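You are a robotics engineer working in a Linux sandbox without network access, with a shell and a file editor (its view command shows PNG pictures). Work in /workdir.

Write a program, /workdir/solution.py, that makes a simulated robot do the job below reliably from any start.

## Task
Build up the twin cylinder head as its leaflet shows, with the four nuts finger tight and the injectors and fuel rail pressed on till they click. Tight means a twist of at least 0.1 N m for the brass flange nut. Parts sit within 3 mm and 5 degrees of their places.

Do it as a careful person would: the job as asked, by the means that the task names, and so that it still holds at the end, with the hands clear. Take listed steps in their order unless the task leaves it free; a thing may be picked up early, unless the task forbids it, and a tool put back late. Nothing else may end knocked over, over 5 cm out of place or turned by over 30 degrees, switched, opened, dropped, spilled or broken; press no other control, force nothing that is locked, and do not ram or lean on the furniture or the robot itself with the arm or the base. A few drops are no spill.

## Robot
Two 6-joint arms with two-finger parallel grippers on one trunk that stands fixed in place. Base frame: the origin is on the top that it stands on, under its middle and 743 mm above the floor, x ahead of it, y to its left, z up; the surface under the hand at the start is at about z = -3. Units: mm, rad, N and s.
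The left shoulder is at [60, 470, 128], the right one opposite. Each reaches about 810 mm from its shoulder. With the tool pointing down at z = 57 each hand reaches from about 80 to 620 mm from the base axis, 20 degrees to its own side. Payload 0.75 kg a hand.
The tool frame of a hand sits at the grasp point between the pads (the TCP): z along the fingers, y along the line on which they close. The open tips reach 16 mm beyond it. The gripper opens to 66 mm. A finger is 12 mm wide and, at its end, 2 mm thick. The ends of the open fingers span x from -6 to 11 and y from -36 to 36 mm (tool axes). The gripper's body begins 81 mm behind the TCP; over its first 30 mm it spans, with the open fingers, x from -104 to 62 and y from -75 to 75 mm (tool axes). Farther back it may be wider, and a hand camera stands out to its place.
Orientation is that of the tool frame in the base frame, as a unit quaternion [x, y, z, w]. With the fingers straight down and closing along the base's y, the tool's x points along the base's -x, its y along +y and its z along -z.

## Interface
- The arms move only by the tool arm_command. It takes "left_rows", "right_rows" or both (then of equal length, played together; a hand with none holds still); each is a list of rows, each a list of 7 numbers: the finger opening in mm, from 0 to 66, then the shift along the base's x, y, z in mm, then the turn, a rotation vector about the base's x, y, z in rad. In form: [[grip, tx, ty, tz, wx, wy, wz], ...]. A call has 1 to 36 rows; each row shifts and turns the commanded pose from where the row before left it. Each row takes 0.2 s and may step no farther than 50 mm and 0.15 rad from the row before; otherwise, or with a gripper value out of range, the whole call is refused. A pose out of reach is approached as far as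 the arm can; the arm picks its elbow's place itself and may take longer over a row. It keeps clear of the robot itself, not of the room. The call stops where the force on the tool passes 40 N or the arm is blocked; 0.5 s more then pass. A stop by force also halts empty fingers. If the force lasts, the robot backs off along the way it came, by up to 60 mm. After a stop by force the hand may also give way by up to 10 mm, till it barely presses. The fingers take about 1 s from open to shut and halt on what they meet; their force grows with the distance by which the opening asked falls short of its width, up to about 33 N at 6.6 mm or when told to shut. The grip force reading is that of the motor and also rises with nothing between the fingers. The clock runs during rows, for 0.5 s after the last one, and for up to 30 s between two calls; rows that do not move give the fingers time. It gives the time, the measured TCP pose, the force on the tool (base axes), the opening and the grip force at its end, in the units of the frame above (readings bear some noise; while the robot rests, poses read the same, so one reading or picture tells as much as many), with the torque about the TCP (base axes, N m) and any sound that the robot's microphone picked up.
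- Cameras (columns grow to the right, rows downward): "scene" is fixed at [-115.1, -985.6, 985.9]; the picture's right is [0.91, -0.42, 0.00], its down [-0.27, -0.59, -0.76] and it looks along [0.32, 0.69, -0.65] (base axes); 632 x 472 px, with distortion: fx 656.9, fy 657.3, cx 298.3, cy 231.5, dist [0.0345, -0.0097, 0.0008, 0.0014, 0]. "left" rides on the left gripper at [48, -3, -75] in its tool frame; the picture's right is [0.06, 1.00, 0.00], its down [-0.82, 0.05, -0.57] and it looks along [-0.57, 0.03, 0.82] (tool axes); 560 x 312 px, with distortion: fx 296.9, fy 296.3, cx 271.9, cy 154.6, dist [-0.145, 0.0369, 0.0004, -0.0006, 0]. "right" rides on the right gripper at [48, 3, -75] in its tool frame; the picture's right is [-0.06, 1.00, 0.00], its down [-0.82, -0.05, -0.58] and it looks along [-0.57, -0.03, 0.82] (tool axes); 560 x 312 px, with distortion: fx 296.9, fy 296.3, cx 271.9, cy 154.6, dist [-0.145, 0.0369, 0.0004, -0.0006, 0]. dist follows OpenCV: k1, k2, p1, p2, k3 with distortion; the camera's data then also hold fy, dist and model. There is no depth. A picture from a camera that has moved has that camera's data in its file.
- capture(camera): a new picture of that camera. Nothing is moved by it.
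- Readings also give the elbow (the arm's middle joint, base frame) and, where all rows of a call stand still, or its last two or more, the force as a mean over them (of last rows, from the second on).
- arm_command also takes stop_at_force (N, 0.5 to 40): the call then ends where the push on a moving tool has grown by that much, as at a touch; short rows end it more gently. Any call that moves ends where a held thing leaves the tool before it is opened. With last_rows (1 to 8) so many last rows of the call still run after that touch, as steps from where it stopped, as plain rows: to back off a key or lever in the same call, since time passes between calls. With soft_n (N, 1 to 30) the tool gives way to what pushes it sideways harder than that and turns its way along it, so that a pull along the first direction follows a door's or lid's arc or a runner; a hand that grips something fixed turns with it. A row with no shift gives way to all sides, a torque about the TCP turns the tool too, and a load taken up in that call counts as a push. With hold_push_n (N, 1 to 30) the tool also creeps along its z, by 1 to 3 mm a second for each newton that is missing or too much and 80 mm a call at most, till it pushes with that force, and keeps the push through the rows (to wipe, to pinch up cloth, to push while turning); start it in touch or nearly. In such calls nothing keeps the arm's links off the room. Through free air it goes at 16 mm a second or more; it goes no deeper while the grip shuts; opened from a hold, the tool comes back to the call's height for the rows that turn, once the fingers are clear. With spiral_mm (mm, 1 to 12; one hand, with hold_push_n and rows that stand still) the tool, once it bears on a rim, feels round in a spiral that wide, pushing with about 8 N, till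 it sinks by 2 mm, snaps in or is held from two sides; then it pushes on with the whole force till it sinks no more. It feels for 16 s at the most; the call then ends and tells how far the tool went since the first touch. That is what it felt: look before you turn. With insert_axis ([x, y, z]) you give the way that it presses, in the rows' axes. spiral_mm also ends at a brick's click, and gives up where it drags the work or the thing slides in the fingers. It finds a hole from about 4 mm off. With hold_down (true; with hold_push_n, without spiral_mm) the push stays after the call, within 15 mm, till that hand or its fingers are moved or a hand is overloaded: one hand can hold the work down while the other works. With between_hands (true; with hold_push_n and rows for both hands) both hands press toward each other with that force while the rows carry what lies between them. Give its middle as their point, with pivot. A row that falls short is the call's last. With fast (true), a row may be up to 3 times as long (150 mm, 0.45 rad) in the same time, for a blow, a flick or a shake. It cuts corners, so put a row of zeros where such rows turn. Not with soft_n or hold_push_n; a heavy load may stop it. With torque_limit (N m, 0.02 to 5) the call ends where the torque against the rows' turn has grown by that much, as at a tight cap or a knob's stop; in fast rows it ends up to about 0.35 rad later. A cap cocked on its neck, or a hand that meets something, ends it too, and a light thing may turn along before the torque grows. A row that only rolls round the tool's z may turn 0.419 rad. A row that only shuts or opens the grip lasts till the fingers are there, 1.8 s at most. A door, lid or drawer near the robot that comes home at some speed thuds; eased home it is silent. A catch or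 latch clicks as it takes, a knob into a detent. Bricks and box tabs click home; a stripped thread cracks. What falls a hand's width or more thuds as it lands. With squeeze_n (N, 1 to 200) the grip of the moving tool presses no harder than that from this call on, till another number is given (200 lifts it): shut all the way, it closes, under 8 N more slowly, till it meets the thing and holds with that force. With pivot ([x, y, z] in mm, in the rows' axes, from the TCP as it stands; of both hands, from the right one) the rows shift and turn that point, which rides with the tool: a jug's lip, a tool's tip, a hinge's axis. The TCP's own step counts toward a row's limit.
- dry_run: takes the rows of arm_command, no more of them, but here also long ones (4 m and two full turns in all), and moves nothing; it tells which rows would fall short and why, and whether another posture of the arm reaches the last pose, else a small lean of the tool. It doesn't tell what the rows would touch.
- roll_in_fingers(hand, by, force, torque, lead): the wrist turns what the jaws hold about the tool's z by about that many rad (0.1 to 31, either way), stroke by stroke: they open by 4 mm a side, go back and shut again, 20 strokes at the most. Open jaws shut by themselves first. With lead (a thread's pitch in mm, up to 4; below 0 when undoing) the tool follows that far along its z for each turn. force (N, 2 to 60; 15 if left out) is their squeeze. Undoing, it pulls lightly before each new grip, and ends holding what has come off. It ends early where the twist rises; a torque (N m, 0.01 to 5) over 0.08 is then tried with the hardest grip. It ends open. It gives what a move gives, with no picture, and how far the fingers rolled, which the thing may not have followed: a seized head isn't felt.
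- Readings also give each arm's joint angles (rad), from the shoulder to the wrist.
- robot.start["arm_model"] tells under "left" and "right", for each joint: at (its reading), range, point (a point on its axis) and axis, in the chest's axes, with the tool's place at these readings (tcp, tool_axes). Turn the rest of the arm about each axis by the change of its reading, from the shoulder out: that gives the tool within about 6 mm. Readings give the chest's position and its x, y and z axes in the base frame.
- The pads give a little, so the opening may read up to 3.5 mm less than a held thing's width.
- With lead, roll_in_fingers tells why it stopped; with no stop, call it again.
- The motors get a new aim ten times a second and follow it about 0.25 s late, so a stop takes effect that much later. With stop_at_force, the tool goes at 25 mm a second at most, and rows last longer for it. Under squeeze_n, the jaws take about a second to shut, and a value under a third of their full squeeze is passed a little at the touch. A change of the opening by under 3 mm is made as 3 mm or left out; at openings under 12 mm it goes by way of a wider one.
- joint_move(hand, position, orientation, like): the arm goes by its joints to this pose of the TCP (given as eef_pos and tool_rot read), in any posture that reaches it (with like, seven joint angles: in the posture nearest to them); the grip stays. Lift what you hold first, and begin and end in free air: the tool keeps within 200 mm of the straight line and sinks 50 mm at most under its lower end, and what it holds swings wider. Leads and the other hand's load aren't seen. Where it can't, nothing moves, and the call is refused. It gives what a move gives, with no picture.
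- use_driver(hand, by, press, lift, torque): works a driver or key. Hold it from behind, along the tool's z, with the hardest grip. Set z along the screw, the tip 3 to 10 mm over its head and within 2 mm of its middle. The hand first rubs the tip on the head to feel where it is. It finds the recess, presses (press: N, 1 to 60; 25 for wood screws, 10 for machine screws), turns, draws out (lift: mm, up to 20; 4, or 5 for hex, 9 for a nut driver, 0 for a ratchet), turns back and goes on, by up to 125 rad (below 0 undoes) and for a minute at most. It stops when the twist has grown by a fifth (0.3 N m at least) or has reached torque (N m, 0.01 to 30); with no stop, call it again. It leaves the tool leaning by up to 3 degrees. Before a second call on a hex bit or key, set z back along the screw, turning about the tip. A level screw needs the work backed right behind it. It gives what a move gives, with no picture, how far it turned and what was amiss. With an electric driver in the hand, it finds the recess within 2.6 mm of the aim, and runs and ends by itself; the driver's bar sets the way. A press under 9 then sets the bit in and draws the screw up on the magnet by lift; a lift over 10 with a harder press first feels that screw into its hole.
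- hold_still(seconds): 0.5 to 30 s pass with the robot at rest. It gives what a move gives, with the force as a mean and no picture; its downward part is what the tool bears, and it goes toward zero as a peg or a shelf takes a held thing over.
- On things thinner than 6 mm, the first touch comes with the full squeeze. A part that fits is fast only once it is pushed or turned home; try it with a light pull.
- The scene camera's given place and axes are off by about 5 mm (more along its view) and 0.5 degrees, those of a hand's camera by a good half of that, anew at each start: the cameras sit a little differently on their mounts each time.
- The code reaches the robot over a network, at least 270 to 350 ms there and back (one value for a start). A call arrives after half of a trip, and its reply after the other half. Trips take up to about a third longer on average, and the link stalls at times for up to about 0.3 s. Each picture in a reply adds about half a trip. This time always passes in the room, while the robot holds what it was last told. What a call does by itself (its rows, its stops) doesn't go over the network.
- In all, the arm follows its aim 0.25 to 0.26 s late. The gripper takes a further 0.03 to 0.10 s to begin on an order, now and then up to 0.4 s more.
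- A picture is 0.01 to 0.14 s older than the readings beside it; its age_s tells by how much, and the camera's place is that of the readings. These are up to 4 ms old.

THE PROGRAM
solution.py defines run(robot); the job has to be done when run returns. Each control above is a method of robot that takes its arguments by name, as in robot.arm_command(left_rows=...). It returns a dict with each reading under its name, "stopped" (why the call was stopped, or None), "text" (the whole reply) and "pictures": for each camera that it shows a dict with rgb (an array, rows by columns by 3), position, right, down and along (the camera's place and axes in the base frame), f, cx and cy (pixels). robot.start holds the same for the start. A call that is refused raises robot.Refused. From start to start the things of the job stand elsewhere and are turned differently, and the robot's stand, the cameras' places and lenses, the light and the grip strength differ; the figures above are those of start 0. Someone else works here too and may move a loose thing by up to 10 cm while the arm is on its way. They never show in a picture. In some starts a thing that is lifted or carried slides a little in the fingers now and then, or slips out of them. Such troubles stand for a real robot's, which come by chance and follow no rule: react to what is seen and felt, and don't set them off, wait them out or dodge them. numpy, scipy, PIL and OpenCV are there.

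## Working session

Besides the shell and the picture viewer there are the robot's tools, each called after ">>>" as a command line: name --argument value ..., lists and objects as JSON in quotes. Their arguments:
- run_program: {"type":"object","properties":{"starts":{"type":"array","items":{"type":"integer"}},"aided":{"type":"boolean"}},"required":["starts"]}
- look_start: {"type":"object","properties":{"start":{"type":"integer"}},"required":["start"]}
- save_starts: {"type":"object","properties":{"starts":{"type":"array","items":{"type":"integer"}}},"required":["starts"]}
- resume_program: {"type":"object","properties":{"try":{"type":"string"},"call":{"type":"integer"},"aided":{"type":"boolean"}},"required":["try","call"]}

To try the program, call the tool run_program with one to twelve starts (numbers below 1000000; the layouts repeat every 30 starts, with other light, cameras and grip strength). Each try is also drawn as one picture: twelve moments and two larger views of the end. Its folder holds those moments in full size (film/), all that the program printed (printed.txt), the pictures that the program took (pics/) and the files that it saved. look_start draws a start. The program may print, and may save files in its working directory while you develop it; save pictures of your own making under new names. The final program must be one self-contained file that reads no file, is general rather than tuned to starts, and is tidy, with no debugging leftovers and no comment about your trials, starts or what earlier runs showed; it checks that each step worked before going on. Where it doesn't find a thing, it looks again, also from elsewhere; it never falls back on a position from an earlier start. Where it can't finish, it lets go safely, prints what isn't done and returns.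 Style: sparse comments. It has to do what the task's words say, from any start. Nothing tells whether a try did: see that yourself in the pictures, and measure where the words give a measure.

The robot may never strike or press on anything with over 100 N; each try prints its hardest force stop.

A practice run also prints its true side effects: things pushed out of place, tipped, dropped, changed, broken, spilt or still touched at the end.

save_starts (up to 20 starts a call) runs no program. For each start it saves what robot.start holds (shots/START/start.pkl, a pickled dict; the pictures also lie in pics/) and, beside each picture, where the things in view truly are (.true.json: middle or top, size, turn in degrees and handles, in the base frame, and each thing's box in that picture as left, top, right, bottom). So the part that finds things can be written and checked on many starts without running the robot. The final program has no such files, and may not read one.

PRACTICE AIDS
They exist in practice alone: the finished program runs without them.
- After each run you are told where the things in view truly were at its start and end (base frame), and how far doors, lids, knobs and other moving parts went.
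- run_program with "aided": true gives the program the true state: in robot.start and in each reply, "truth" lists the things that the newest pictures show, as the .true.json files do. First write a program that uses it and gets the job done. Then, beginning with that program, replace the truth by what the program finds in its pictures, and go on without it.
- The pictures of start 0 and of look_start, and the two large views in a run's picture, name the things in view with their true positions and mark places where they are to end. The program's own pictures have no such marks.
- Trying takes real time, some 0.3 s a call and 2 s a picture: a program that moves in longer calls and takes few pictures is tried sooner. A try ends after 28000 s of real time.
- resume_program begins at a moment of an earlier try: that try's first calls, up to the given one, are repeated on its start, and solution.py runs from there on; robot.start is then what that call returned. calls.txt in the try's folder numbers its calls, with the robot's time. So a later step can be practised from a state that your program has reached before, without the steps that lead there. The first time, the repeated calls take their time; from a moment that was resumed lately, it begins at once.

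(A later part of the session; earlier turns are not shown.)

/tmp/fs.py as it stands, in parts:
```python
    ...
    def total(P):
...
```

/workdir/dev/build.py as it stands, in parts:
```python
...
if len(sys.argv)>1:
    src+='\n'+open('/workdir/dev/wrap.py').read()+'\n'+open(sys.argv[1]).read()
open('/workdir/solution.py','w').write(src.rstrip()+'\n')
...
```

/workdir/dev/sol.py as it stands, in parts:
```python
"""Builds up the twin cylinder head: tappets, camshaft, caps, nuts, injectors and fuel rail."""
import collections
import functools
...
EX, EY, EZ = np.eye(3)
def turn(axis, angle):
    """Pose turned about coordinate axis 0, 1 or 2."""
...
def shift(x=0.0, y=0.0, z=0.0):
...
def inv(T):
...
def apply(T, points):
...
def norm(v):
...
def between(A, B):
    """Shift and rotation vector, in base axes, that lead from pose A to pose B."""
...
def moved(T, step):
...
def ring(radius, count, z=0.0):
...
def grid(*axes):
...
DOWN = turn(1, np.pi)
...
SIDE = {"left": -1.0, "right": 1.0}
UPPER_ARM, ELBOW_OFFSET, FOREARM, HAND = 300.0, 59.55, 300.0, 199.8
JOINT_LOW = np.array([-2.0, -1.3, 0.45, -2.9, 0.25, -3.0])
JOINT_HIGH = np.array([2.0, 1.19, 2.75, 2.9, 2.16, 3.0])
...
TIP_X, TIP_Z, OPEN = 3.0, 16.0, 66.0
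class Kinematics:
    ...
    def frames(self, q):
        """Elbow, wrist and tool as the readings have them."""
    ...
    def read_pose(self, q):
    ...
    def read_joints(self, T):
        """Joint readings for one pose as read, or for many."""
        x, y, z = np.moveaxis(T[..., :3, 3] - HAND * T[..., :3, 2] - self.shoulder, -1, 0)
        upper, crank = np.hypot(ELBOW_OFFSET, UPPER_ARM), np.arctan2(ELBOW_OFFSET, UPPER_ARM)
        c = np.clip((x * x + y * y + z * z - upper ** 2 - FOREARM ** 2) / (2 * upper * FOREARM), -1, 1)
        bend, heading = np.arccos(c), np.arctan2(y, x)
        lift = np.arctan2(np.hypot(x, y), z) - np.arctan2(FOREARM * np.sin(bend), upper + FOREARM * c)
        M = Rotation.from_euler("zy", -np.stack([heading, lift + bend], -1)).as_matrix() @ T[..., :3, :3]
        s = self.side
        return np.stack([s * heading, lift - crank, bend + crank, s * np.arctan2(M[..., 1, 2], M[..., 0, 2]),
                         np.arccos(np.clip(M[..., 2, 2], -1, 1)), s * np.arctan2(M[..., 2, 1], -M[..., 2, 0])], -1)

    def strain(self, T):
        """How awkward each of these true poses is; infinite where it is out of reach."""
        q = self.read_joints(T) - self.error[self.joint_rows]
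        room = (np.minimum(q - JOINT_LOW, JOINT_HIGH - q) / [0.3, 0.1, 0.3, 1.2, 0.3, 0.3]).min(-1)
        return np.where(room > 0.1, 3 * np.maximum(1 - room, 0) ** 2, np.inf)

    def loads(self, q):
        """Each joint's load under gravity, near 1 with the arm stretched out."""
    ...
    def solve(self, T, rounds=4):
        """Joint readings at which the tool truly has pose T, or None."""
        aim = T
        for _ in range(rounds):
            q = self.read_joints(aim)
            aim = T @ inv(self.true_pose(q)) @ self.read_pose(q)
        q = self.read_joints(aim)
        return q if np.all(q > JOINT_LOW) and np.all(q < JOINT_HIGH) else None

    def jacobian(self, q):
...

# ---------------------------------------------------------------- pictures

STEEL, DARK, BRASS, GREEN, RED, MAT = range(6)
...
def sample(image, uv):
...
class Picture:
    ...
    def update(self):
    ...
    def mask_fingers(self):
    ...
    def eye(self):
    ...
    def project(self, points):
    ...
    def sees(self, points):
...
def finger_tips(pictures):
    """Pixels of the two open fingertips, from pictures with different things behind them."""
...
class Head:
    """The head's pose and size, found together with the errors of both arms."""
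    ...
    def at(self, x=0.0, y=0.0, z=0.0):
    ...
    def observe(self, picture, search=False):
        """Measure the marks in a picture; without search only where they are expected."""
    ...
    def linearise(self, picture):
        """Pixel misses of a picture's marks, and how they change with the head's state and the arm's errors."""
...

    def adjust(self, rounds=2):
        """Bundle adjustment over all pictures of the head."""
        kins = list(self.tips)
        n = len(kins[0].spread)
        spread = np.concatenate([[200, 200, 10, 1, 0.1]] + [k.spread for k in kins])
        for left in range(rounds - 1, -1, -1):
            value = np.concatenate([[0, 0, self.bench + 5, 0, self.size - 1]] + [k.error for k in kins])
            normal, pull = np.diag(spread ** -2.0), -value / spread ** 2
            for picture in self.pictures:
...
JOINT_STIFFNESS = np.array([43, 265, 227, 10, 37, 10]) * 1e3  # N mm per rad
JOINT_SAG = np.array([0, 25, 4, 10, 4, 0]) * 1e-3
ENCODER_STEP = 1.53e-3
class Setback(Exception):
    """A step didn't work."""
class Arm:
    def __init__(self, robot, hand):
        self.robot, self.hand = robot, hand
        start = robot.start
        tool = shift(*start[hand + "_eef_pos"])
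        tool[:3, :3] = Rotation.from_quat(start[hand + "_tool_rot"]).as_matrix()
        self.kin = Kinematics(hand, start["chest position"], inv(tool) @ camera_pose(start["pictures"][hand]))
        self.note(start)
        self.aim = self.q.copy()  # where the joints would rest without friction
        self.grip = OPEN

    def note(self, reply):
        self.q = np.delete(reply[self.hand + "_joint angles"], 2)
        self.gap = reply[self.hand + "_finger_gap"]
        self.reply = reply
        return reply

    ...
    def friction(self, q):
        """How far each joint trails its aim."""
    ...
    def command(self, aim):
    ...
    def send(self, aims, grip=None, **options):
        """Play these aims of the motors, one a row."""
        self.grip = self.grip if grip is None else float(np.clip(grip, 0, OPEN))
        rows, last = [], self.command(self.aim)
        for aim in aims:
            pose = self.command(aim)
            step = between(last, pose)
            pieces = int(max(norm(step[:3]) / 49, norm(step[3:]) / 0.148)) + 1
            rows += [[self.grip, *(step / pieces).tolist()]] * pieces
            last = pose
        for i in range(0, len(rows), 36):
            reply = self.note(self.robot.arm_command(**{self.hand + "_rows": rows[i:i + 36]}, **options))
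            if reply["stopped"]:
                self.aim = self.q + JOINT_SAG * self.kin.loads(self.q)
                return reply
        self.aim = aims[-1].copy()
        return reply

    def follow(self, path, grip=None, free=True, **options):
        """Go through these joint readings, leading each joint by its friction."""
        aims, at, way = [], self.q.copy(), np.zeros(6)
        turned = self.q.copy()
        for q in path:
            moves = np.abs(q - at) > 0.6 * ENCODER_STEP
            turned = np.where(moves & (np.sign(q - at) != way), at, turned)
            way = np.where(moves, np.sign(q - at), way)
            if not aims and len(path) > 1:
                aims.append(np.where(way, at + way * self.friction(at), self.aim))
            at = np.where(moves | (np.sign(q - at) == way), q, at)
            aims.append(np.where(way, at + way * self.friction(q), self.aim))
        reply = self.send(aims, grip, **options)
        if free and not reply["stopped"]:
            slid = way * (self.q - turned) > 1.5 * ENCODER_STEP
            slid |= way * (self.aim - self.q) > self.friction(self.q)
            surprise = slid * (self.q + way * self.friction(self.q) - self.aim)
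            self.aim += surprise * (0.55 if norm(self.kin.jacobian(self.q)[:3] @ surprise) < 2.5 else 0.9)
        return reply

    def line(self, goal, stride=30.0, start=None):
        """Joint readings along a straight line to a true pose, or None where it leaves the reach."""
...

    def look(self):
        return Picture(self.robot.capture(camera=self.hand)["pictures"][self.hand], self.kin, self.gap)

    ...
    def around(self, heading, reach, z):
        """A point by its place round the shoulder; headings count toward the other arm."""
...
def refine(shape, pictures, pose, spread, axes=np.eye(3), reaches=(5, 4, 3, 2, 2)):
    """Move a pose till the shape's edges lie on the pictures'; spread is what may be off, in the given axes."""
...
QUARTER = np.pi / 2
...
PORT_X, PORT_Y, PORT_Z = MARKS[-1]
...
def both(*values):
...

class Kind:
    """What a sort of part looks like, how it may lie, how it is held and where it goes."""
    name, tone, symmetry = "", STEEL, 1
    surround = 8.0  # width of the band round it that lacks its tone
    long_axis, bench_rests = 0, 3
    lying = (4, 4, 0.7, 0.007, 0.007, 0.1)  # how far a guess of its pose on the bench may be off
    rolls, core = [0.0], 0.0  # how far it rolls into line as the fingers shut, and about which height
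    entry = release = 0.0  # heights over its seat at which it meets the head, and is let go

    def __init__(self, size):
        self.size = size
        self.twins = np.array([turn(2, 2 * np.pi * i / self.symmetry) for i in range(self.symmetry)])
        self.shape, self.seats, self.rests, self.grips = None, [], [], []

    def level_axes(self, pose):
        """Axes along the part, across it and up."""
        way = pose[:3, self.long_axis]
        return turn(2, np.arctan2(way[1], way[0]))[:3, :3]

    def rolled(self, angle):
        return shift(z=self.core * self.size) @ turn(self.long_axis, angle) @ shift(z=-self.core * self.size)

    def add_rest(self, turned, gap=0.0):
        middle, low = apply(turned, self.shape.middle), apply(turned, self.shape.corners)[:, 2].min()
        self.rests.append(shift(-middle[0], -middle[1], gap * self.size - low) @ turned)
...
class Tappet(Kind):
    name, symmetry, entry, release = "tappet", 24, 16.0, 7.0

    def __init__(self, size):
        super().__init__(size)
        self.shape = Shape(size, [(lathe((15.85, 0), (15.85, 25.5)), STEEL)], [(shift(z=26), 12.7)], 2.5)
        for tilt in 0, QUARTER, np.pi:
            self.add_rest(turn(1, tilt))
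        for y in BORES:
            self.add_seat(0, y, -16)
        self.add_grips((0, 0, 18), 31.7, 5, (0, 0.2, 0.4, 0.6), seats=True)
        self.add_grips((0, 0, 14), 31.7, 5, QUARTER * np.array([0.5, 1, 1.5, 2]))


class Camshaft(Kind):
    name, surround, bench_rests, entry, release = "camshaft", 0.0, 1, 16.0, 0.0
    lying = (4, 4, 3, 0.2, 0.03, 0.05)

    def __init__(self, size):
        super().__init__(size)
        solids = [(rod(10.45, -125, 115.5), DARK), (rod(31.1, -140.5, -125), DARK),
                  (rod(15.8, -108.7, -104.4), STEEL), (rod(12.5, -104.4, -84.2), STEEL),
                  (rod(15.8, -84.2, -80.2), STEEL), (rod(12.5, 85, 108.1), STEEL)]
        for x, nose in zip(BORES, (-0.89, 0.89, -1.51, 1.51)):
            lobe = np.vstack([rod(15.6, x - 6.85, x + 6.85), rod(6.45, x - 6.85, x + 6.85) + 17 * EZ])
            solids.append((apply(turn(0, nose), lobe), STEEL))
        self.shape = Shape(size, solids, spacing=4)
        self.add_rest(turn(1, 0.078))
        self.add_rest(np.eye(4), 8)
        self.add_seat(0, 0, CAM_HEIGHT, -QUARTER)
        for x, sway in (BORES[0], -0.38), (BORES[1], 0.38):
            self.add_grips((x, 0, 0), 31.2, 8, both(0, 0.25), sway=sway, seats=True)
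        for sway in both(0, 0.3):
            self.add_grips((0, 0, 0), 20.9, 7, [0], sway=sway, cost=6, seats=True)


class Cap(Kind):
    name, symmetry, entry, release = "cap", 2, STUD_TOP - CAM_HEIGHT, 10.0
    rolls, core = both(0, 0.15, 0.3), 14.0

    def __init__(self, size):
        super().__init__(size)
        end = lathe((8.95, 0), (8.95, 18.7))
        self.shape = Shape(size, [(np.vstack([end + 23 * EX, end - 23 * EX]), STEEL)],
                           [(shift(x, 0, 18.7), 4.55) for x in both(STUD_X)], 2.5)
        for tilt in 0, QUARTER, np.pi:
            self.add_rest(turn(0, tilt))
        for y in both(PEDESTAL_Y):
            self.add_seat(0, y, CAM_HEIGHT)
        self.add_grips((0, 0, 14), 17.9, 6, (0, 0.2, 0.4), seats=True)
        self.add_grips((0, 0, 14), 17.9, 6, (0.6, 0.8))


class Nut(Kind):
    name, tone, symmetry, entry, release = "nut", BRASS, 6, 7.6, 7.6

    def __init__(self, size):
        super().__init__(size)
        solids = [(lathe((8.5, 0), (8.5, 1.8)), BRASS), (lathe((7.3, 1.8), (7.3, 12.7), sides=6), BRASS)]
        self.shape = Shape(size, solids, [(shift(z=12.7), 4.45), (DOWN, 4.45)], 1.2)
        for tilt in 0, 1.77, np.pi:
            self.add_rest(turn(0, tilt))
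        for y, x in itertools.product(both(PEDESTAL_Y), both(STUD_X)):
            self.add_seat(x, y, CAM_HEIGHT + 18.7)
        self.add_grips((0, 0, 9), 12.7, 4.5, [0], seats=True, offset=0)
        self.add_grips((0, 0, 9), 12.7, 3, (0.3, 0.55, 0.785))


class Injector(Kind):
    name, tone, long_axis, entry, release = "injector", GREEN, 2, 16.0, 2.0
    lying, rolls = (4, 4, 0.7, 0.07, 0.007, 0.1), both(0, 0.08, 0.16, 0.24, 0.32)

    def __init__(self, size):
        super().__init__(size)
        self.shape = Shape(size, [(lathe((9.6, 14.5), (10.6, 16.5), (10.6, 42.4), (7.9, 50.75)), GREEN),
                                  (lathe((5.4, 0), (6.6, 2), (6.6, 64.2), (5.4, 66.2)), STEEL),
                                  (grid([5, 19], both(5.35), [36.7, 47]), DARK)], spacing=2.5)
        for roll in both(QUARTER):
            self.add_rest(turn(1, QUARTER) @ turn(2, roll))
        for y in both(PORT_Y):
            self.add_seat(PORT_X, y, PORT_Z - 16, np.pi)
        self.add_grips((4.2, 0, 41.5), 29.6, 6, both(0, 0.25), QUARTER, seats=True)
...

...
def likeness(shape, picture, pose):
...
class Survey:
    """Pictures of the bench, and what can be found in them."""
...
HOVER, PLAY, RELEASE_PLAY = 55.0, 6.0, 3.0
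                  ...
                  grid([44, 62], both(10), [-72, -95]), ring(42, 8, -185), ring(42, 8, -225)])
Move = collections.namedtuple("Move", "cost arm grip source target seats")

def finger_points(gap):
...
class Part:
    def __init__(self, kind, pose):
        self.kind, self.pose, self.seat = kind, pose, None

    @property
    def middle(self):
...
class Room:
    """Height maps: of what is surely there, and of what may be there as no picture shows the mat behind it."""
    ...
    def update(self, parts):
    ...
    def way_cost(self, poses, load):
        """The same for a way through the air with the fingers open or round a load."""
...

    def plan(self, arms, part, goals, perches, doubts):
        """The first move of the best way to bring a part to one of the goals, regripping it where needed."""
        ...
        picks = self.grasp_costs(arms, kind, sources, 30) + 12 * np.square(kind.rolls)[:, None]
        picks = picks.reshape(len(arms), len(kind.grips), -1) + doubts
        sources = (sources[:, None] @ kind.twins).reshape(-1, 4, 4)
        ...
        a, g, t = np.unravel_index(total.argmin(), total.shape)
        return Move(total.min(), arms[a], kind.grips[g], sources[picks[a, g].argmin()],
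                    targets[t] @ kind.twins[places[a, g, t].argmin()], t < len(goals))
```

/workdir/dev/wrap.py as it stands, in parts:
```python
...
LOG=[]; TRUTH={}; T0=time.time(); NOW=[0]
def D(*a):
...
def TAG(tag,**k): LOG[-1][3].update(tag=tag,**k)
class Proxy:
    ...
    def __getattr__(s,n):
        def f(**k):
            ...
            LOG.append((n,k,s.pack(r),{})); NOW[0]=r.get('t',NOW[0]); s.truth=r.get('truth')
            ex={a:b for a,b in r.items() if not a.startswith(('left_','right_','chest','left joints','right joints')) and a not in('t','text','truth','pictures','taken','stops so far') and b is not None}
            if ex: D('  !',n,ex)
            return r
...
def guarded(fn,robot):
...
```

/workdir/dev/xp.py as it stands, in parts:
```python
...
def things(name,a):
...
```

```bash
cd /workdir && python3 - <<'EOF'
p='/workdir/src/a_geom.py'; s=open(p).read()
s=s.replace("(2 * upper * FOREARM), -1, 1)","(2 * upper * FOREARM), -0.84, 0.97)")
s=s.replace('"""Joint readings at which the tool truly has pose T, or None."""','"""Joint readings at which the tool truly has pose T, or comes near it."""')
s=s.replace('''        q = self.read_joints(aim)
        return q if np.all(q > JOINT_LOW) and np.all(q < JOINT_HIGH) else None
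''','''        return np.clip(self.read_joints(aim), JOINT_LOW, JOINT_HIGH)

    def raised(self, q, height, reach):
        """The same posture with the tool at least so high and the wrist no farther out than reach."""
        _, wrist, tool = self.frames(q)
        rise = max(height - tool[2, 3], 0)
        x, y, z = wrist[:3, 3] - self.shoulder
        inward = max(1 - min(reach, np.sqrt(max(594 ** 2 - (z + rise) ** 2, 0))) / np.hypot(x, y), 0)
        change = self.read_joints(shift(-inward * x, -inward * y, rise) @ tool) - q
        return np.clip(q + (change + np.pi) % (2 * np.pi) - np.pi, JOINT_LOW, JOINT_HIGH)
''')
open(p,'w').write(s)

p='/workdir/src/b_pic.py'; s=open(p).read()
s=s.replace('''    def adjust(self, rounds=2):''','''    def recheck(self, pictures):
        """Measure all marks where they are now expected, and forget pictures that don't agree with the rest."""
        for limit in 6, 3, 2:
            self.pictures = [p for p in self.pictures if np.median(np.abs(self.linearise(p)[0])) < limit]
            self.adjust(3)
            if limit == 3:
                for picture in pictures:
                    picture.update()
                    self.observe(picture)
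        for picture in pictures:
            picture.update()
            picture.mask_fingers()

    def adjust(self, rounds=2):''')
open(p,'w').write(s)

p='/workdir/src/c_arm.py'; s=open(p).read()
s=s.replace('''        self.note(start)
''','''        self.clicks = 0
        self.note(start)
''').replace('''        self.reply = reply
''','''        self.clicks += str(reply.get("heard")).count("snap")
''')
s=s.replace('''        self.grip = self.grip if grip is None else float(np.clip(grip, 0, OPEN))
        rows, last''','''        self.grip = self.grip if grip is None else float(np.clip(grip, 0, OPEN))
        rows, last''')
old=s[s.index("        for i in range(0, len(rows), 36):"):s.index("    def follow")]
s=s.replace(old,'''        return self.play(rows, aims[-1], **options)

    def play(self, rows, aim, **options):
        """Run rows that end at this aim; tells why they were stopped, if so."""
        for i in range(0, len(rows), 36):
            stopped = self.note(self.robot.arm_command(**{self.hand + "_rows": rows[i:i + 36]}, **options))["stopped"]
            if stopped:
                self.aim = self.q + JOINT_SAG * self.kin.loads(self.q)
                if "left the tool" in stopped:
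                    raise Setback("it slipped out of the fingers")
                return stopped
        self.aim = aim.copy()

''')
old=s[s.index("        reply = self.send(aims, grip, **options)"):s.index("    def look(self)")]
s=s.replace(old,'''        stopped = self.send(aims, grip, **options)
        if free and stopped:
            raise Setback("the arm was blocked")
        if free:
            slid = way * (self.q - turned) > 1.5 * ENCODER_STEP
            slid |= way * (self.aim - self.q) > self.friction(self.q)
            surprise = slid * (self.q + way * self.friction(self.q) - self.aim)
            self.aim += surprise * (0.55 if norm(self.kin.jacobian(self.q)[:3] @ surprise) < 2.5 else 0.9)

    def glide(self, goal, stride=15.0, grip=None, free=True):
        """Go to a true pose along a straight line."""
        start = self.pose
        step = between(start, goal)
        count = int(max(norm(step[:3]), 200 * norm(step[3:])) / stride) + 1
        path = [self.kin.solve(moved(start, step * (i + 1) / count)) for i in range(count)]
        if np.abs(np.diff([self.q] + path, axis=0)).max() > 1:
            raise Setback("the wrist is at its limit")
        self.follow(path + path[-1:], grip, free)

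    def swing(self, stops, pace=1.0):
        """Joint readings along even turns of all joints from stop to stop."""
        path = []
        for start, goal in zip([self.q] + stops, stops):
            poses = [self.kin.read_pose(q) for q in np.linspace(start, goal, 5)]
            steps = np.array([between(a, b) for a, b in zip(poses, poses[1:])])
            rows = 4 * max(norm(steps[:, :3]).max() / 44, norm(steps[:, 3:]).max() / 0.14) / pace
            if rows > 0.05:
                count = int(rows) + 1
                path += [start + share / count * (goal - start) for share in np.r_[np.arange(count) + 0.5, count]]
        return path + stops[-1:]

    def settle(self, goal, within=0.6, level=1.0):
        """Creep up to a true pose in free air."""
        q = self.kin.solve(goal)
        for attempt in range(5):
            miss = between(self.pose, goal) / (1 + 0.12 * attempt)
            if norm(miss[:2]) < within and abs(miss[2]) < level and norm(miss[3:]) < 0.015:
                break
            self.follow([q])

    def press(self, force):
        """Bear on what the tool touches with this force."""
        strain = self.kin.jacobian(self.q)[:3].T @ force / JOINT_STIFFNESS
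        goal = self.q + strain + np.clip(strain / 0.002, -1, 1) * self.friction(self.q)
        self.send(list(np.linspace(self.aim, goal, 4)[1:]) + [goal] * 2)

    def relax(self):
        self.send([self.q])

    def twist(self, angle, feed=0.0, stride=0.41, **options):
        """Roll about the tool's axis while sinking by feed; tells why it was stopped, if so."""
        count = int(abs(angle) / stride) + 1
        sink = np.linalg.solve(self.kin.jacobian(self.q), [0, 0, -feed, 0, 0, 0])
        row = [self.grip, 0.0, 0.0, -feed / count, *(self.command(self.aim)[:3, 2] * angle / count).tolist()]
        return self.play([row] * count, self.aim + sink + np.eye(6)[5] * self.kin.side * angle, **options)

    def set_grip(self, grip):
        self.send([self.aim], grip)

''')
open(p,'w').write(s)

p='/workdir/src/e_parts.py'; s=open(p).read()
s=s[:s.index("class Kind:")]+'''class Kind:
    """What a sort of part looks like, how it may lie, how it is held and where it goes."""
    name, tone, symmetry, long_axis = "", STEEL, 1, 0
    enough = 0.3  # likeness from which a fit is believed
    surround = 8.0  # width of the band round it that lacks its tone
    usual_rests, bench_rests = 1, 3  # how many of its rests are looked for first, and are used to put it down
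    lying = (4, 4, 1, 0.007, 0.007, 0.1)  # how far a guess of its pose may be off: along, across, up, and about these
    rolls, core = [0.0], 0.0  # how far it rolls into line as the fingers shut, and about which height
    entry = release = 0.0  # heights over its seat at which it meets the head, and is let go

    def __init__(self, size):
        self.size = size
        self.entry, self.release = size * self.entry, size * self.release
        self.twins = np.array([turn(2, 2 * np.pi * i / self.symmetry) for i in range(self.symmetry)])
        self.shape, self.seats, self.rests, self.grips = None, [], [], []

'''+s[s.index("    def level_axes"):]
s=s.replace('''    name, symmetry, entry, release = "tappet", 24, 16.0, 7.0
''','''    name, symmetry, enough, entry, release = "tappet", 24, 0.4, 16.0, 7.0
    lying = (4, 4, 1, 0.007, 0.007, 0.02)
''').replace('''    name, surround, bench_rests, entry, release = "camshaft", 0.0, 1, 16.0, 0.0
''','''    name, surround, entry, release = "camshaft", 0.0, 16.0, -1.0
    usual_rests, bench_rests = 2, 1
''').replace('''name, symmetry, entry, release = "cap", 2,''','''name, symmetry, enough, entry, release = "cap", 2, 0.45,''').replace('''name, tone, symmetry, entry, release = "nut", BRASS, 6,''','''name, tone, symmetry, enough, entry, release = "nut", BRASS, 6, 0.24,''').replace('''    lying, rolls = (4, 4, 0.7, 0.07, 0.007, 0.1),''','''    usual_rests, lying, rolls = 2, (4, 4, 1.5, 0.015, 0.015, 0.1),''')
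open(p,'w').write(s)
EOF
cat > src/h_job.py <<'EOF'
# ---------------------------------------------------------------- the job

# Heading, reach and lean of the looks over the bench; roll, lean and sway of the looks at the head.
LOOKOUTS = [(1.2, 560, .55), (0.8, 570, .6), (0.35, 570, .6), (-0.1, 560, .55), (-0.3, 400, .55), (0.25, 400, .55),
            (0.8, 400, .55), (1.33, 400, .55), (1.45, 290, .4), (0.65, 290, .4), (-0.15, 290, .4)]
HEAD_VIEWS = [(2.5, .6, 0), (1.4, .3, -.3), (1.4, .7, .3), (0, .5, 0), (0, -.1, .3), (0, .1, -.3), (-1.4, .2, .2),
              (-1.4, .7, -.2)]
NUDGES = np.vstack([np.zeros((2, 3)), ring(1.3, 4)])
NEAR = 22.0
STROKE, PITCH, FINGER_TIGHT = 5 * np.pi / 3, 1.25, 0.2
CLICK_FORCES = (10, 17, 24, 30)


class Job:
    def __init__(self, robot):
        self.robot = robot
        self.arms = [Arm(robot, hand) for hand in SIDE]
        self.arm = self.arms[1]  # the one at work; the other is parked
        self.head = Head()
        self.kinds, self.parts, self.phantoms = [], [], []
        self.survey = self.room = None
        self.held = None  # pose of the part in hand, in the tool's frame

    # -------- getting about

    def park(self):
        self.travel(self.arm.posture(self.arm.around(0.2, 280, 330), 0, 0.2), OPEN)

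    def use(self, arm):
        if arm is not self.arm:
            self.park()
            self.arm = arm

    def travel(self, goal, grip=None, part=None):
        """Swing to a pose by the shortest way that keeps clear of things."""
        arm, kin = self.arm, self.arm.kin
        q = kin.solve(goal)
        path = arm.swing([q])
        if self.room:
            load = finger_points(max(arm.gap, grip or 0))[::5]
            if part:
                load = np.vstack([load, apply(self.held, part.kind.shape.corners[::7])])
            ways = [arm.swing([kin.raised(arm.q, height, reach), kin.raised(q, height, reach), q], 0.7 if part else 1)
                    for height, reach in itertools.product((0, 130, 180, 230, 300), (600, 420))]
            poses = [np.array([kin.read_pose(q + kin.error[kin.joint_rows]) for q in way]) for way in ways]
            path = ways[np.argmin([len(way) + self.room.way_cost(way[1:-2], load) for way in poses])]
        arm.follow(path, grip)

    # -------- finding things

    def view_head(self):
        arm, pictures = self.arm, []
        for roll, lean, sway in HEAD_VIEWS:
            for extra in np.arange(0, 0.8, 0.1):
                posture = arm.posture(self.head.at(-10)[:3, 3], roll, lean + extra, sway)
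                views = [arm.view(posture, distance, 0.42) for distance in range(170, 400, 10)]
                view = next((view for view in views if view[2, 3] > 190), None)
                if view is not None and arm.kin.strain(view) < np.inf and abs(arm.kin.solve(view)[5] - roll) < 1.5:
                    self.travel(view)
                    pictures.append(arm.look())
                    if self.head.observe(pictures[-1], search=True):
                        self.head.adjust()
                    break
        return pictures

    def explore(self):
        """Look over the bench with both hands, calibrate the arms on the head and find the parts."""
        head, seen = self.head, []
        for arm, lookouts in zip(self.arms, (LOOKOUTS, LOOKOUTS[::-1])):
            self.use(arm)
            pictures = [Picture(self.robot.start["pictures"][arm.hand], arm.kin)]
            for heading, reach, lean in lookouts:
                self.travel(arm.posture(arm.around(heading, reach, 330), 2.85, lean))
                pictures.append(arm.look())
            spots = grid(np.arange(100, 520, 15), np.arange(-500, 320, 15), [0])
            arm.kin.mat = np.median(np.vstack([sample(p.smooth, p.project(spots))[p.sees(spots)] for p in pictures]), 0)
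            head.tips[arm.kin] = pictures[0], finger_tips(pictures)
            for heading, reach, roll in itertools.product((0.9, 1.2), (520, 430), (2.0, 0.0)):
                if any([head.observe(picture, search=True) for picture in pictures]):
                    break
                self.travel(arm.posture(arm.around(heading, reach, 290), roll, 0.45))
                pictures.append(arm.look())
            if head.state is None:
                raise Setback("the cylinder head wasn't found")
            head.adjust(4)
            self.travel(arm.posture(arm.around(1.0, 400, 330), 2.85, 0.3))
            pictures += self.view_head()
            self.travel(arm.posture(arm.around(1.0, 400, 330), -1, 0.3))
            seen += pictures
            head.recheck(seen)
        self.survey = Survey(head, seen)
        self.kinds = [kind(head.size) for kind in (Tappet, Camshaft, Cap, Nut, Injector, Rail)]
        for kind in self.kinds:
            self.adopt(kind, self.survey.find(kind, kind.rests[:kind.usual_rests]), kind.enough)
        self.room = Room(self.survey, self.parts, [arm.kin.shoulder for arm in self.arms])

    def missing(self, kind):
        return len(kind.seats) - sum(part.kind is kind for part in self.parts)

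    def adopt(self, kind, found, enough):
        """Take the best finds that aren't known parts for the missing ones."""
        def belief(find):
            middle = apply(find[1], kind.shape.middle)
            return find[0] * 0.75 ** sum(norm(middle - phantom) < 12 for phantom in self.phantoms)

        for find in sorted(found, key=belief, reverse=True):
            new = Part(kind, find[1])
            if self.missing(kind) and belief(find) > enough and all(norm(new.middle - p.middle) > 15 for p in self.parts):
                self.parts.append(new)

    def seek(self, kind, near):
        """Look for missing parts from where the spot is best seen, then from everywhere else."""
        spots = np.r_[near[:2], self.head.bench] + np.vstack([ring(radius, 8) for radius in (20, 60, 100)])
        lookouts, wanted = [p for p in self.survey.pictures if p.tool[2, 3] > 250], np.ones(len(spots))
        pictures = []
        for count, enough in (3, kind.enough), (5, kind.enough), (len(lookouts) - 8, 0.5 * kind.enough):
            batch = []
            for _ in range(count):
                batch.append(max(lookouts, key=lambda p: wanted @ p.sees(spots)))
                lookouts.remove(batch[-1])
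                wanted *= 1 - 0.6 * batch[-1].sees(spots)
            for arm in sorted(self.arms, key=lambda arm: arm is not self.arm):
                for lookout in (p for p in self.survey.pictures if p in batch and p.kin is arm.kin):
                    self.use(arm)
                    self.travel(lookout.tool, OPEN)
                    pictures.append(arm.look())
            self.adopt(kind, Survey(self.head, pictures).find(kind, kind.rests), enough)
            if not self.missing(kind):
                return

    def spot(self, part, reach):
        """Measure a lying part from where the hand is."""
        kind, middle = part.kind, shift(*part.middle)
        round_ = kind.symmetry > 6 and abs(part.pose[2, 2]) > 0.9
        yaws = [0] if round_ else np.array(both(0, 3, 6) if reach > 8 else both(0, 1.5)) / kind.shape.radius
        poses = [middle @ turn(2, yaw) @ inv(middle) @ part.pose for yaw in yaws]
        score, pose = locate(kind, self.arm.look(), poses, reach)
        if score < kind.enough:
            self.phantoms.append(part.middle)
            self.parts.remove(part)
            raise Setback("it wasn't where it had been seen")
        part.pose = pose

    # -------- picking up and putting down

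    def feel(self, part, slides=True):
        """Measure how the part sits in the fingers."""
        picture, kind = self.arm.look(), part.kind
        tool, tip = picture.tool, shift(TIP_X, 0, TIP_Z - 5)
        pose = refine(kind.shape, [picture], tool @ self.held, (1, 0.5, 0.6, 0.03, 0.02, 0.02), tool[:3, :3])
        score = likeness(kind.shape, picture, pose)
        if slides:
            tilts = np.array(both(0, 2, 4, 7)) / max(kind.shape.radius, 20)
            other = locate(kind, picture, [tool @ tip @ turn(1, tilt) @ inv(tip) @ self.held for tilt in tilts], 10,
                           (3, 0.5, 3, 0.03, 0.08, 0.02), tool[:3, :3], (0, 2))
            if other[0] > 1.15 * score:
                score, pose = other
        self.held, part.pose = inv(tool) @ pose, pose
        if self.arm.gap < 6:
            raise Setback("it slipped out of the fingers")

    def pick(self, part, move):
        """Take the part up; False if it lies so much otherwise than thought that the move needs planning again."""
        arm, width = self.arm, move.grip.width
        planned = move.source @ move.grip.pose
        hand = inv(part.pose) @ planned
        self.travel(planned @ shift(z=-HOVER), width + 30)
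        self.spot(part, 16)
        change = between(planned, part.pose @ hand)
        if norm(change[:3]) > 5 or norm(change[3:]) > 0.15:
            return False
        arm.glide(part.pose @ hand @ shift(z=-NEAR), grip=width + 2 * PLAY)
        self.spot(part, 4)
        tool = part.pose @ hand
        arm.settle(tool @ shift(z=-NEAR), 1.5, 3)
        arm.glide(tool @ shift(z=-1.5), 8, free=False)
        if norm(between(arm.pose, tool)[:3]) > 6:
            raise Setback("the fingers didn't get round it")
        arm.settle(tool, 0.8)
        arm.set_grip(0)
        if not -4 < arm.gap - width < 2.5:
            arm.set_grip(width + 2 * PLAY)
            raise Setback("the fingers didn't close on it squarely")
        # The fingers bring it into line between them; along them it stays as it lay.
        self.held = inv(move.grip.pose)
        self.held[:3, 3] += (inv(arm.pose) @ tool)[:3, 3] * [1, 0, 1]
        self.feel(part, slides=False)
        arm.glide(shift(z=30) @ arm.pose, 8)
        return True

    def bring(self, part, move, target, rise):
        """Carry the part to over a target and see that it still sits well in the fingers."""
        self.travel(shift(z=rise + 25) @ target @ inv(self.held), part=part)
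        self.feel(part)
        slide = between(np.eye(4), self.held @ move.grip.pose)
        if norm(slide[:3]) > 12 or norm(slide[3:]) > 0.4:
            raise Setback("it slid too far in the fingers")

    def lower(self, part, target, rise):
        """Bring the part down to a target that it starts to enter at rise; where it catches, try beside."""
        arm = self.arm
        for nudge in NUDGES:
            goal = shift(*nudge) @ target @ inv(self.held)
            arm.glide(shift(z=rise + 5) @ goal, 10)
            arm.settle(shift(z=rise + 4) @ goal, 0.5, 2)
            for height in sorted({max(rise - 7, 0), 0}, reverse=True):
                arm.glide(shift(z=height) @ goal, 3, free=False)
                self.feel(part)
                if part.middle[2] - apply(target, part.kind.shape.middle)[2] > height + 4:
                    break
            else:
                return
            arm.glide(shift(z=rise + 6) @ goal, 6, free=False)
            self.feel(part)
        raise Setback("it wouldn't go into its place")

    def let_go(self):
        arm = self.arm
        self.held = None
        arm.set_grip(arm.gap + 2 * RELEASE_PLAY + 1.5)
        arm.glide(arm.pose @ shift(z=-NEAR), 8)
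        arm.glide(arm.pose @ shift(z=NEAR - HOVER), grip=arm.grip + 16)

    def put_down(self, part, target):
        self.arm.glide(shift(z=4) @ target @ inv(self.held), 10)
        self.arm.glide(target @ inv(self.held), 2, free=False)
        part.pose = target
        self.let_go()

    # -------- making things fast

    def press_till_click(self):
        arm, before = self.arm, self.arm.clicks
        for force in CLICK_FORCES:
            arm.press(-force * EZ)
            if arm.clicks > before:
                break
        arm.relax()
        return arm.clicks > before

    def touch(self, place):
        """Set the shut fingertips on a place, in line with its x."""
        tools = np.array([place @ turn(2, yaw) @ DOWN @ shift(-TIP_X, 0, -TIP_Z) for yaw in (0, np.pi)])
        costs = np.array([arm.kin.strain(tools) + (arm is not self.arm) for arm in self.arms])
        a, t = np.unravel_index(costs.argmin(), costs.shape)
        self.use(self.arms[a])
        self.travel(shift(z=30) @ tools[t], 0)
        self.arm.glide(shift(z=7) @ tools[t])
        self.arm.settle(shift(z=6) @ tools[t], 1, 2)
        self.arm.glide(shift(z=-3) @ tools[t], 3, free=False)

    def back_off(self):
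        self.arm.glide(self.arm.pose @ shift(z=-NEAR), 8, free=False)
        self.arm.glide(self.arm.pose @ shift(z=NEAR - HOVER), grip=45)

    def over_stud(self, seat, arm):
        """Poses of a nut on the tip of its stud with the wrist wound back, upright or leaned a little for reach."""
        point = seat[:3, 3] + self.head.size * Nut.entry * EZ
        return [arm.posture(point, -arm.kin.side * STROKE / 2, lean) @ DOWN for lean in (0, 0.025, 0.05, 0.075)]

    def start_nut(self, part, top):
        """Set the nut on its stud and turn it till a light pull shows that the thread has taken."""
        arm = self.arm
        for nudge in NUDGES:
            goal = top @ DOWN
            goal[:3, 3] += nudge - goal[:3, :3] @ self.held[:3, 3]
            arm.glide(shift(z=5) @ goal, 10)
            arm.settle(shift(z=4) @ goal, 0.5, 2)
            arm.glide(shift(z=-2) @ goal, 2, free=False)
            stopped = arm.twist(STROKE, 1.0, torque_limit=FINGER_TIGHT)
            low = arm.pose[2, 3]
            for _ in range(2):
                arm.press(5 * EZ)
            if arm.pose[2, 3] < low + 2:
                arm.relax()
                return
            arm.glide(shift(z=8) @ arm.pose)
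            arm.twist(arm.kin.side * (arm.kin.solve(goal)[5] - arm.aim[5]))
            self.feel(part)
        raise Setback("the thread didn't take")

    def run_down(self, part, top, grip):
        """Turn a started nut, stroke by stroke, till it is finger tight twice over."""
        arm, feed = self.arm, PITCH * self.head.size * STROKE / (2 * np.pi)
        self.held, sunk, tight = None, feed, 0
        for _ in range(14):
            arm.set_grip(grip.width + 2 * PLAY)
            arm.twist(-np.pi / 3 * np.floor((arm.kin.side * arm.q[5] + 2.8) * 3 / np.pi))
            tool = arm.pose
            tool[:3, 3] = (top @ grip.pose)[:3, 3] - min(sunk, part.kind.entry) * EZ
            arm.settle(tool, 1.0, 1.0)
            arm.set_grip(0)
            if arm.gap < 6:
                raise Setback("the nut came off its stud")
            if arm.twist(STROKE, feed * (not tight), 0.15 if tight else 0.41, torque_limit=FINGER_TIGHT):
                tight += 1
            else:
                sunk, tight = sunk + feed, 0
            if tight == 2:
                return
        raise Setback("the nut didn't come tight")

    def misfit(self, part, seat):
        """Look at a part that was let go on its seat: its shift and turn from there."""
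        kind = part.kind
        twin = min(kind.twins, key=lambda twin: norm(between(seat @ twin, part.pose)[3:]))
        poses = [shift(z=z) @ seat @ twin for z in np.arange(0, kind.entry + 3, 2.0)]
        score, pose = locate(kind, self.arm.look(), poses, 1, (0.6, 0.6, 2, 0.03, 0.03, 0.05))
        part.pose = pose
        return between(seat @ twin, pose)

    def fit(self, part, move, seat):
        """Bring the part in hand home to its seat."""
        kind, arm = part.kind, self.arm
        clicks = sum(arm.clicks for arm in self.arms)
        if isinstance(kind, Nut):
            tops = self.over_stud(seat, arm)
            top = tops[np.argmin(arm.kin.strain(shift(z=6) @ np.array(tops) @ move.grip.pose) + np.arange(len(tops)))]
            self.bring(part, move, top, 0)
            self.start_nut(part, top)
            self.run_down(part, top, move.grip)
            seat = shift(*seat[:3, 3]) @ turn(2, np.arctan2(arm.pose[1, 0], arm.pose[0, 0]))
        else:
            self.bring(part, move, move.target, kind.entry - kind.release)
            self.lower(part, move.target, kind.entry - kind.release)
        if isinstance(kind, Injector) and sum(arm.clicks for arm in self.arms) == clicks:
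            self.press_till_click()
        self.let_go()
        miss = self.misfit(part, seat)
        if isinstance(kind, Rail):
            self.room.update(self.parts)
            for x in both(PORT_Y):
                self.touch(shift(z=miss[2]) @ seat @ shift(x * kind.size, 0, 8 * kind.size) @ turn(2, QUARTER))
                self.press_till_click()
                self.back_off()
            miss = self.misfit(part, seat)
        if norm(miss[:3]) > 4.5:
            raise Setback("it doesn't sit right")

    # -------- step by step

    def choose(self, kind, seat):
        """The loose part that is best brought to a seat, and its next move."""
        goals, perches = [shift(z=kind.release) @ seat], []
        if isinstance(kind, Nut):
            goals = [top for arm in self.arms for top in self.over_stud(seat, arm)]
        if isinstance(kind, Injector):
            perches = [goals[0] @ turn(2, yaw) for yaw in np.arange(1, 24) * np.pi / 12]
        options = []
        for part in self.parts:
            if part.kind is kind and part.seat is None:
                self.room.update([other for other in self.parts if other is not part])
                move = self.room.plan(self.arms, part, goals, perches)
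                at_seat = norm(part.middle - apply(seat, kind.shape.middle)) < 30
                options.append((move.cost + (move.arm is not self.arm) - 1000 * at_seat, len(options), part, move))
        if not options or min(options)[0] == np.inf:
            raise Setback("it is out of reach" if options else "it wasn't found")
        return min(options)[2:]

    def carry(self, part, move, seat):
        """Make one move with a part; True once it sits on its seat."""
        self.room.update(self.parts)
        self.use(move.arm)
        if not self.pick(part, move):
            return False
        self.room.update([other for other in self.parts if other is not part])
        if move.seats:
            self.fit(part, move, seat)
        elif norm(move.target[:2, 3] - seat[:2, 3]) < 1:
            self.bring(part, move, move.target, part.kind.entry - part.kind.release)
            self.lower(part, move.target, part.kind.entry - part.kind.release)
            part.pose = move.target
            self.let_go()
        else:
            self.bring(part, move, move.target, 0)
            self.put_down(part, move.target)
        return move.seats

    def recover(self, part, move):
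        """Put back what is still in hand, and get clear."""
        arm = self.arm
        arm.relax()
        if self.held is not None and arm.gap > 6:
            arm.glide(shift(z=25) @ arm.pose, 8, free=False)
            self.travel(shift(z=30) @ move.source @ move.grip.pose, part=part)
            self.put_down(part, move.source)
        else:
            self.let_go()

    def install(self, kind, number):
        """Fill one seat, starting over after a setback."""
        seat = self.head.pose @ kind.seats[number]
        near, trouble, setbacks = seat[:3, 3], "it kept moving", 0
        for _ in range(24):
            part = move = None
            try:
                if self.missing(kind):
                    self.seek(kind, near)
                part, move = self.choose(kind, seat)
                if self.carry(part, move, seat):
                    part.seat = number
                    return
            except Setback as setback:
                near, trouble, setbacks = self.arm.pose[:3, 3], setback, setbacks + 1
                if part:
                    part.doubts[move.index] += 3
                    with contextlib.suppress(Setback):
                        self.recover(part, move)
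                if setbacks == 4:
                    break
        raise Setback(f"{kind.name}: {trouble}")

    def build(self):
        self.explore()
        for kind in self.kinds:
            # The seats farthest from where the parts lie come first, so that no hand reaches over a fitted one.
            side = sum(part.middle[1] for part in self.parts if part.kind is kind)
            for number in np.argsort([side * seat[1, 3] for seat in kind.seats]):
                self.install(kind, number)

    def undone(self):
        counts = [(kind, sum(p.kind is kind and p.seat is not None for p in self.parts)) for kind in self.kinds]
        return [f"{len(kind.seats) - done} x {kind.name}" for kind, done in counts if done < len(kind.seats)]


def run(robot):
    job = Job(robot)
    try:
        job.build()
        print("The cylinder head is built up.")
    except (Setback, robot.Refused) as trouble:
        print(f"Stopped ({trouble}). Not fitted: {', '.join(job.undone()) or 'all parts'}.")
    with contextlib.suppress(Setback, robot.Refused):
        job.park()
EOF
python3 - <<'EOF'
p='/workdir/src/g_room.py'; s=open(p).read()
s=s.replace('"cost arm grip source target seats"','"cost index arm grip source target seats"').replace("perches, doubts):","perches):").replace("-1) + doubts","-1) + part.doubts[..., None]").replace("Move(total.min(), arms[a]","Move(total.min(), (a, g), arms[a]")
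s=s.replace('''kind, pose, None
''','''kind, pose, None
        self.doubts = np.zeros((len(SIDE), len(kind.grips)))  # extra cost of grips that went wrong
''')
open(p,'w').write(s)
EOF
sed -i 's/^import collections$/import collections\nimport contextlib/' src/a_geom.py
cat > dev/full.py <<'EOF'
JOB=[None]; RB=[None]; SC=[0]
def f1(v): return '['+' '.join(f'{x:.1f}' for x in v)+']'
def pose6(T): d=between(np.eye(4),T); return f1(d[:3])+f1(np.degrees(d[3:]))
def tru(part,frame=None):
    tr=[t for t in RB[0].truth or [] if t['name'].endswith(part.kind.name)]
    if not tr: return ''
    t=min(tr,key=lambda t:norm(t['centre']-part.middle)); return f"truth-mine {f1(t['centre']-part.middle)} tilt {t['tilt']} yaw {t['yaw']}"
def hook(cls,name,after=None,before=None):
    f=getattr(cls,name)
    def g(s,*a,**k):
        if before: before(s,*a,**k)
        try: r=f(s,*a,**k)
        except Setback as e:
            if not hasattr(e,'told'): e.told=1; D('SETBACK in',name,':',e)
            raise
        if after: after(s,r,*a,**k)
        return r
    setattr(cls,name,g)
_locate=locate
def locate(*a,**k):
    r=_locate(*a,**k); SC[0]=r[0]; return r
_look=Arm.look
def look(s):
    p=_look(s); s.last=p; TAG('',camera=p.camera,tool=p.tool,gap=p.gap,mat=s.kin.mat,size=JOB[0].head.size if JOB[0].head.state is not None else 1); return p
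Arm.look=look
def shown(j,part,tag): TAG(tag,kind=type(part.kind).__name__,pose=part.pose); return f'{likeness(part.kind.shape,j.arm.last,part.pose):.2f}'
def hp(j,T): return f1(apply(inv(j.head.pose),T[:3,3])/j.head.size)
def save(): pickle.dump(LOG,open('log.pkl','wb'))
hook(Job,'__init__',lambda j,r,robot:(JOB.__setitem__(0,j),RB.__setitem__(0,robot)))
hook(Job,'explore',lambda j,r:(D('HEAD',f1(j.head.state*[1,1,1,57.3,100]),'pics',len(j.head.pictures),'missing',[j.missing(k) for k in j.kinds]),TAG('explored',state=j.head.state,err=[a.kin.error for a in j.arms])))
hook(Job,'install',lambda j,r,k,n:D('DONE',k.name,n),lambda j,k,n:D('== install',k.name,n))
hook(Job,'choose',lambda j,r,k,s:D('plan',r[1].arm.hand,f'cost {r[1].cost:.0f} grip {r[1].index[1]}','from',f1(r[0].middle),'SEAT' if r[1].seats else 'stage '+f1(r[1].target[:3,3])))
hook(Job,'seek',lambda j,r,k,n:D('seek',k.name,f1(n),'missing',j.missing(k),f1(j.parts[-1].middle),f'up {j.parts[-1].pose[2,2]:.1f}'))
hook(Job,'adopt',None,lambda j,k,found,e:j.room and D(' found',[(round(s,2),apply(T,k.shape.middle).round().tolist(),round(T[2,2],1)) for s,T in found[:5]]))
hook(Job,'spot',lambda j,r,p,reach:D(' spot',shown(j,p,'spot'),f1(p.middle-j._m),f'z {apply(p.pose,p.kind.shape.corners)[:,2].min()-j.head.bench:.1f}',tru(p)),lambda j,p,reach:setattr(j,'_m',p.middle))
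hook(Job,'pick',None,lambda j,p,m:setattr(j,'_move',m))
hook(Job,'feel',lambda j,r,p,**k:D(' feel',shown(j,p,'feel'),f'alt {SC[0]:.2f} gap {j.arm.gap-j._move.grip.width:.1f}',pose6(j.held@j._move.grip.pose),'at',hp(j,p.pose),tru(p)))
hook(Job,'misfit',lambda j,r,p,s:D(' misfit',shown(j,p,'misfit'),f1(r[:3]@j.head.pose[:3,:3]),f1(np.degrees(r[3:]@j.head.pose[:3,:3])),tru(p)))
hook(Arm,'press',lambda a,r,F:D('  press',f1(F),hp(JOB[0],a.pose),'gap',a.gap))
hook(Arm,'twist',lambda a,r,ang,*x,**k:ang>0 and D('  twist',f'q6 {a.q[5]:.2f}',hp(JOB[0],a.pose),'gap',a.gap,'STOP' if r else '',[t['centre'][2] for t in RB[0].truth or [] if 'nut' in t['name'] and norm(t['centre']-a.pose[:3,3])<25]))
for n in ('lower','bring','start_nut','run_down','fit','recover','travel','let_go','carry'): hook(Job,n)
_run=run
def run(robot): guarded(_run,robot)
EOF
python3 - <<'EOF'
p='/workdir/dev/wrap.py'; s=open(p).read()
s=s.replace("'left joints','right joints'))","'left joints','right joints','stopped in'))").replace("if ex: D('  !',n,ex)","if ex and 'torque grew' not in str(ex): D('  !',str(ex).replace('; the commanded pose is now the measured one','')[:190])")
open(p,'w').write(s)
EOF
python3 dev/build.py dev/full.py && python3 -m pyflakes dev/sol.py 2>/dev/null; wc -l dev/sol.py
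```

```text
1740 dev/sol.py
```

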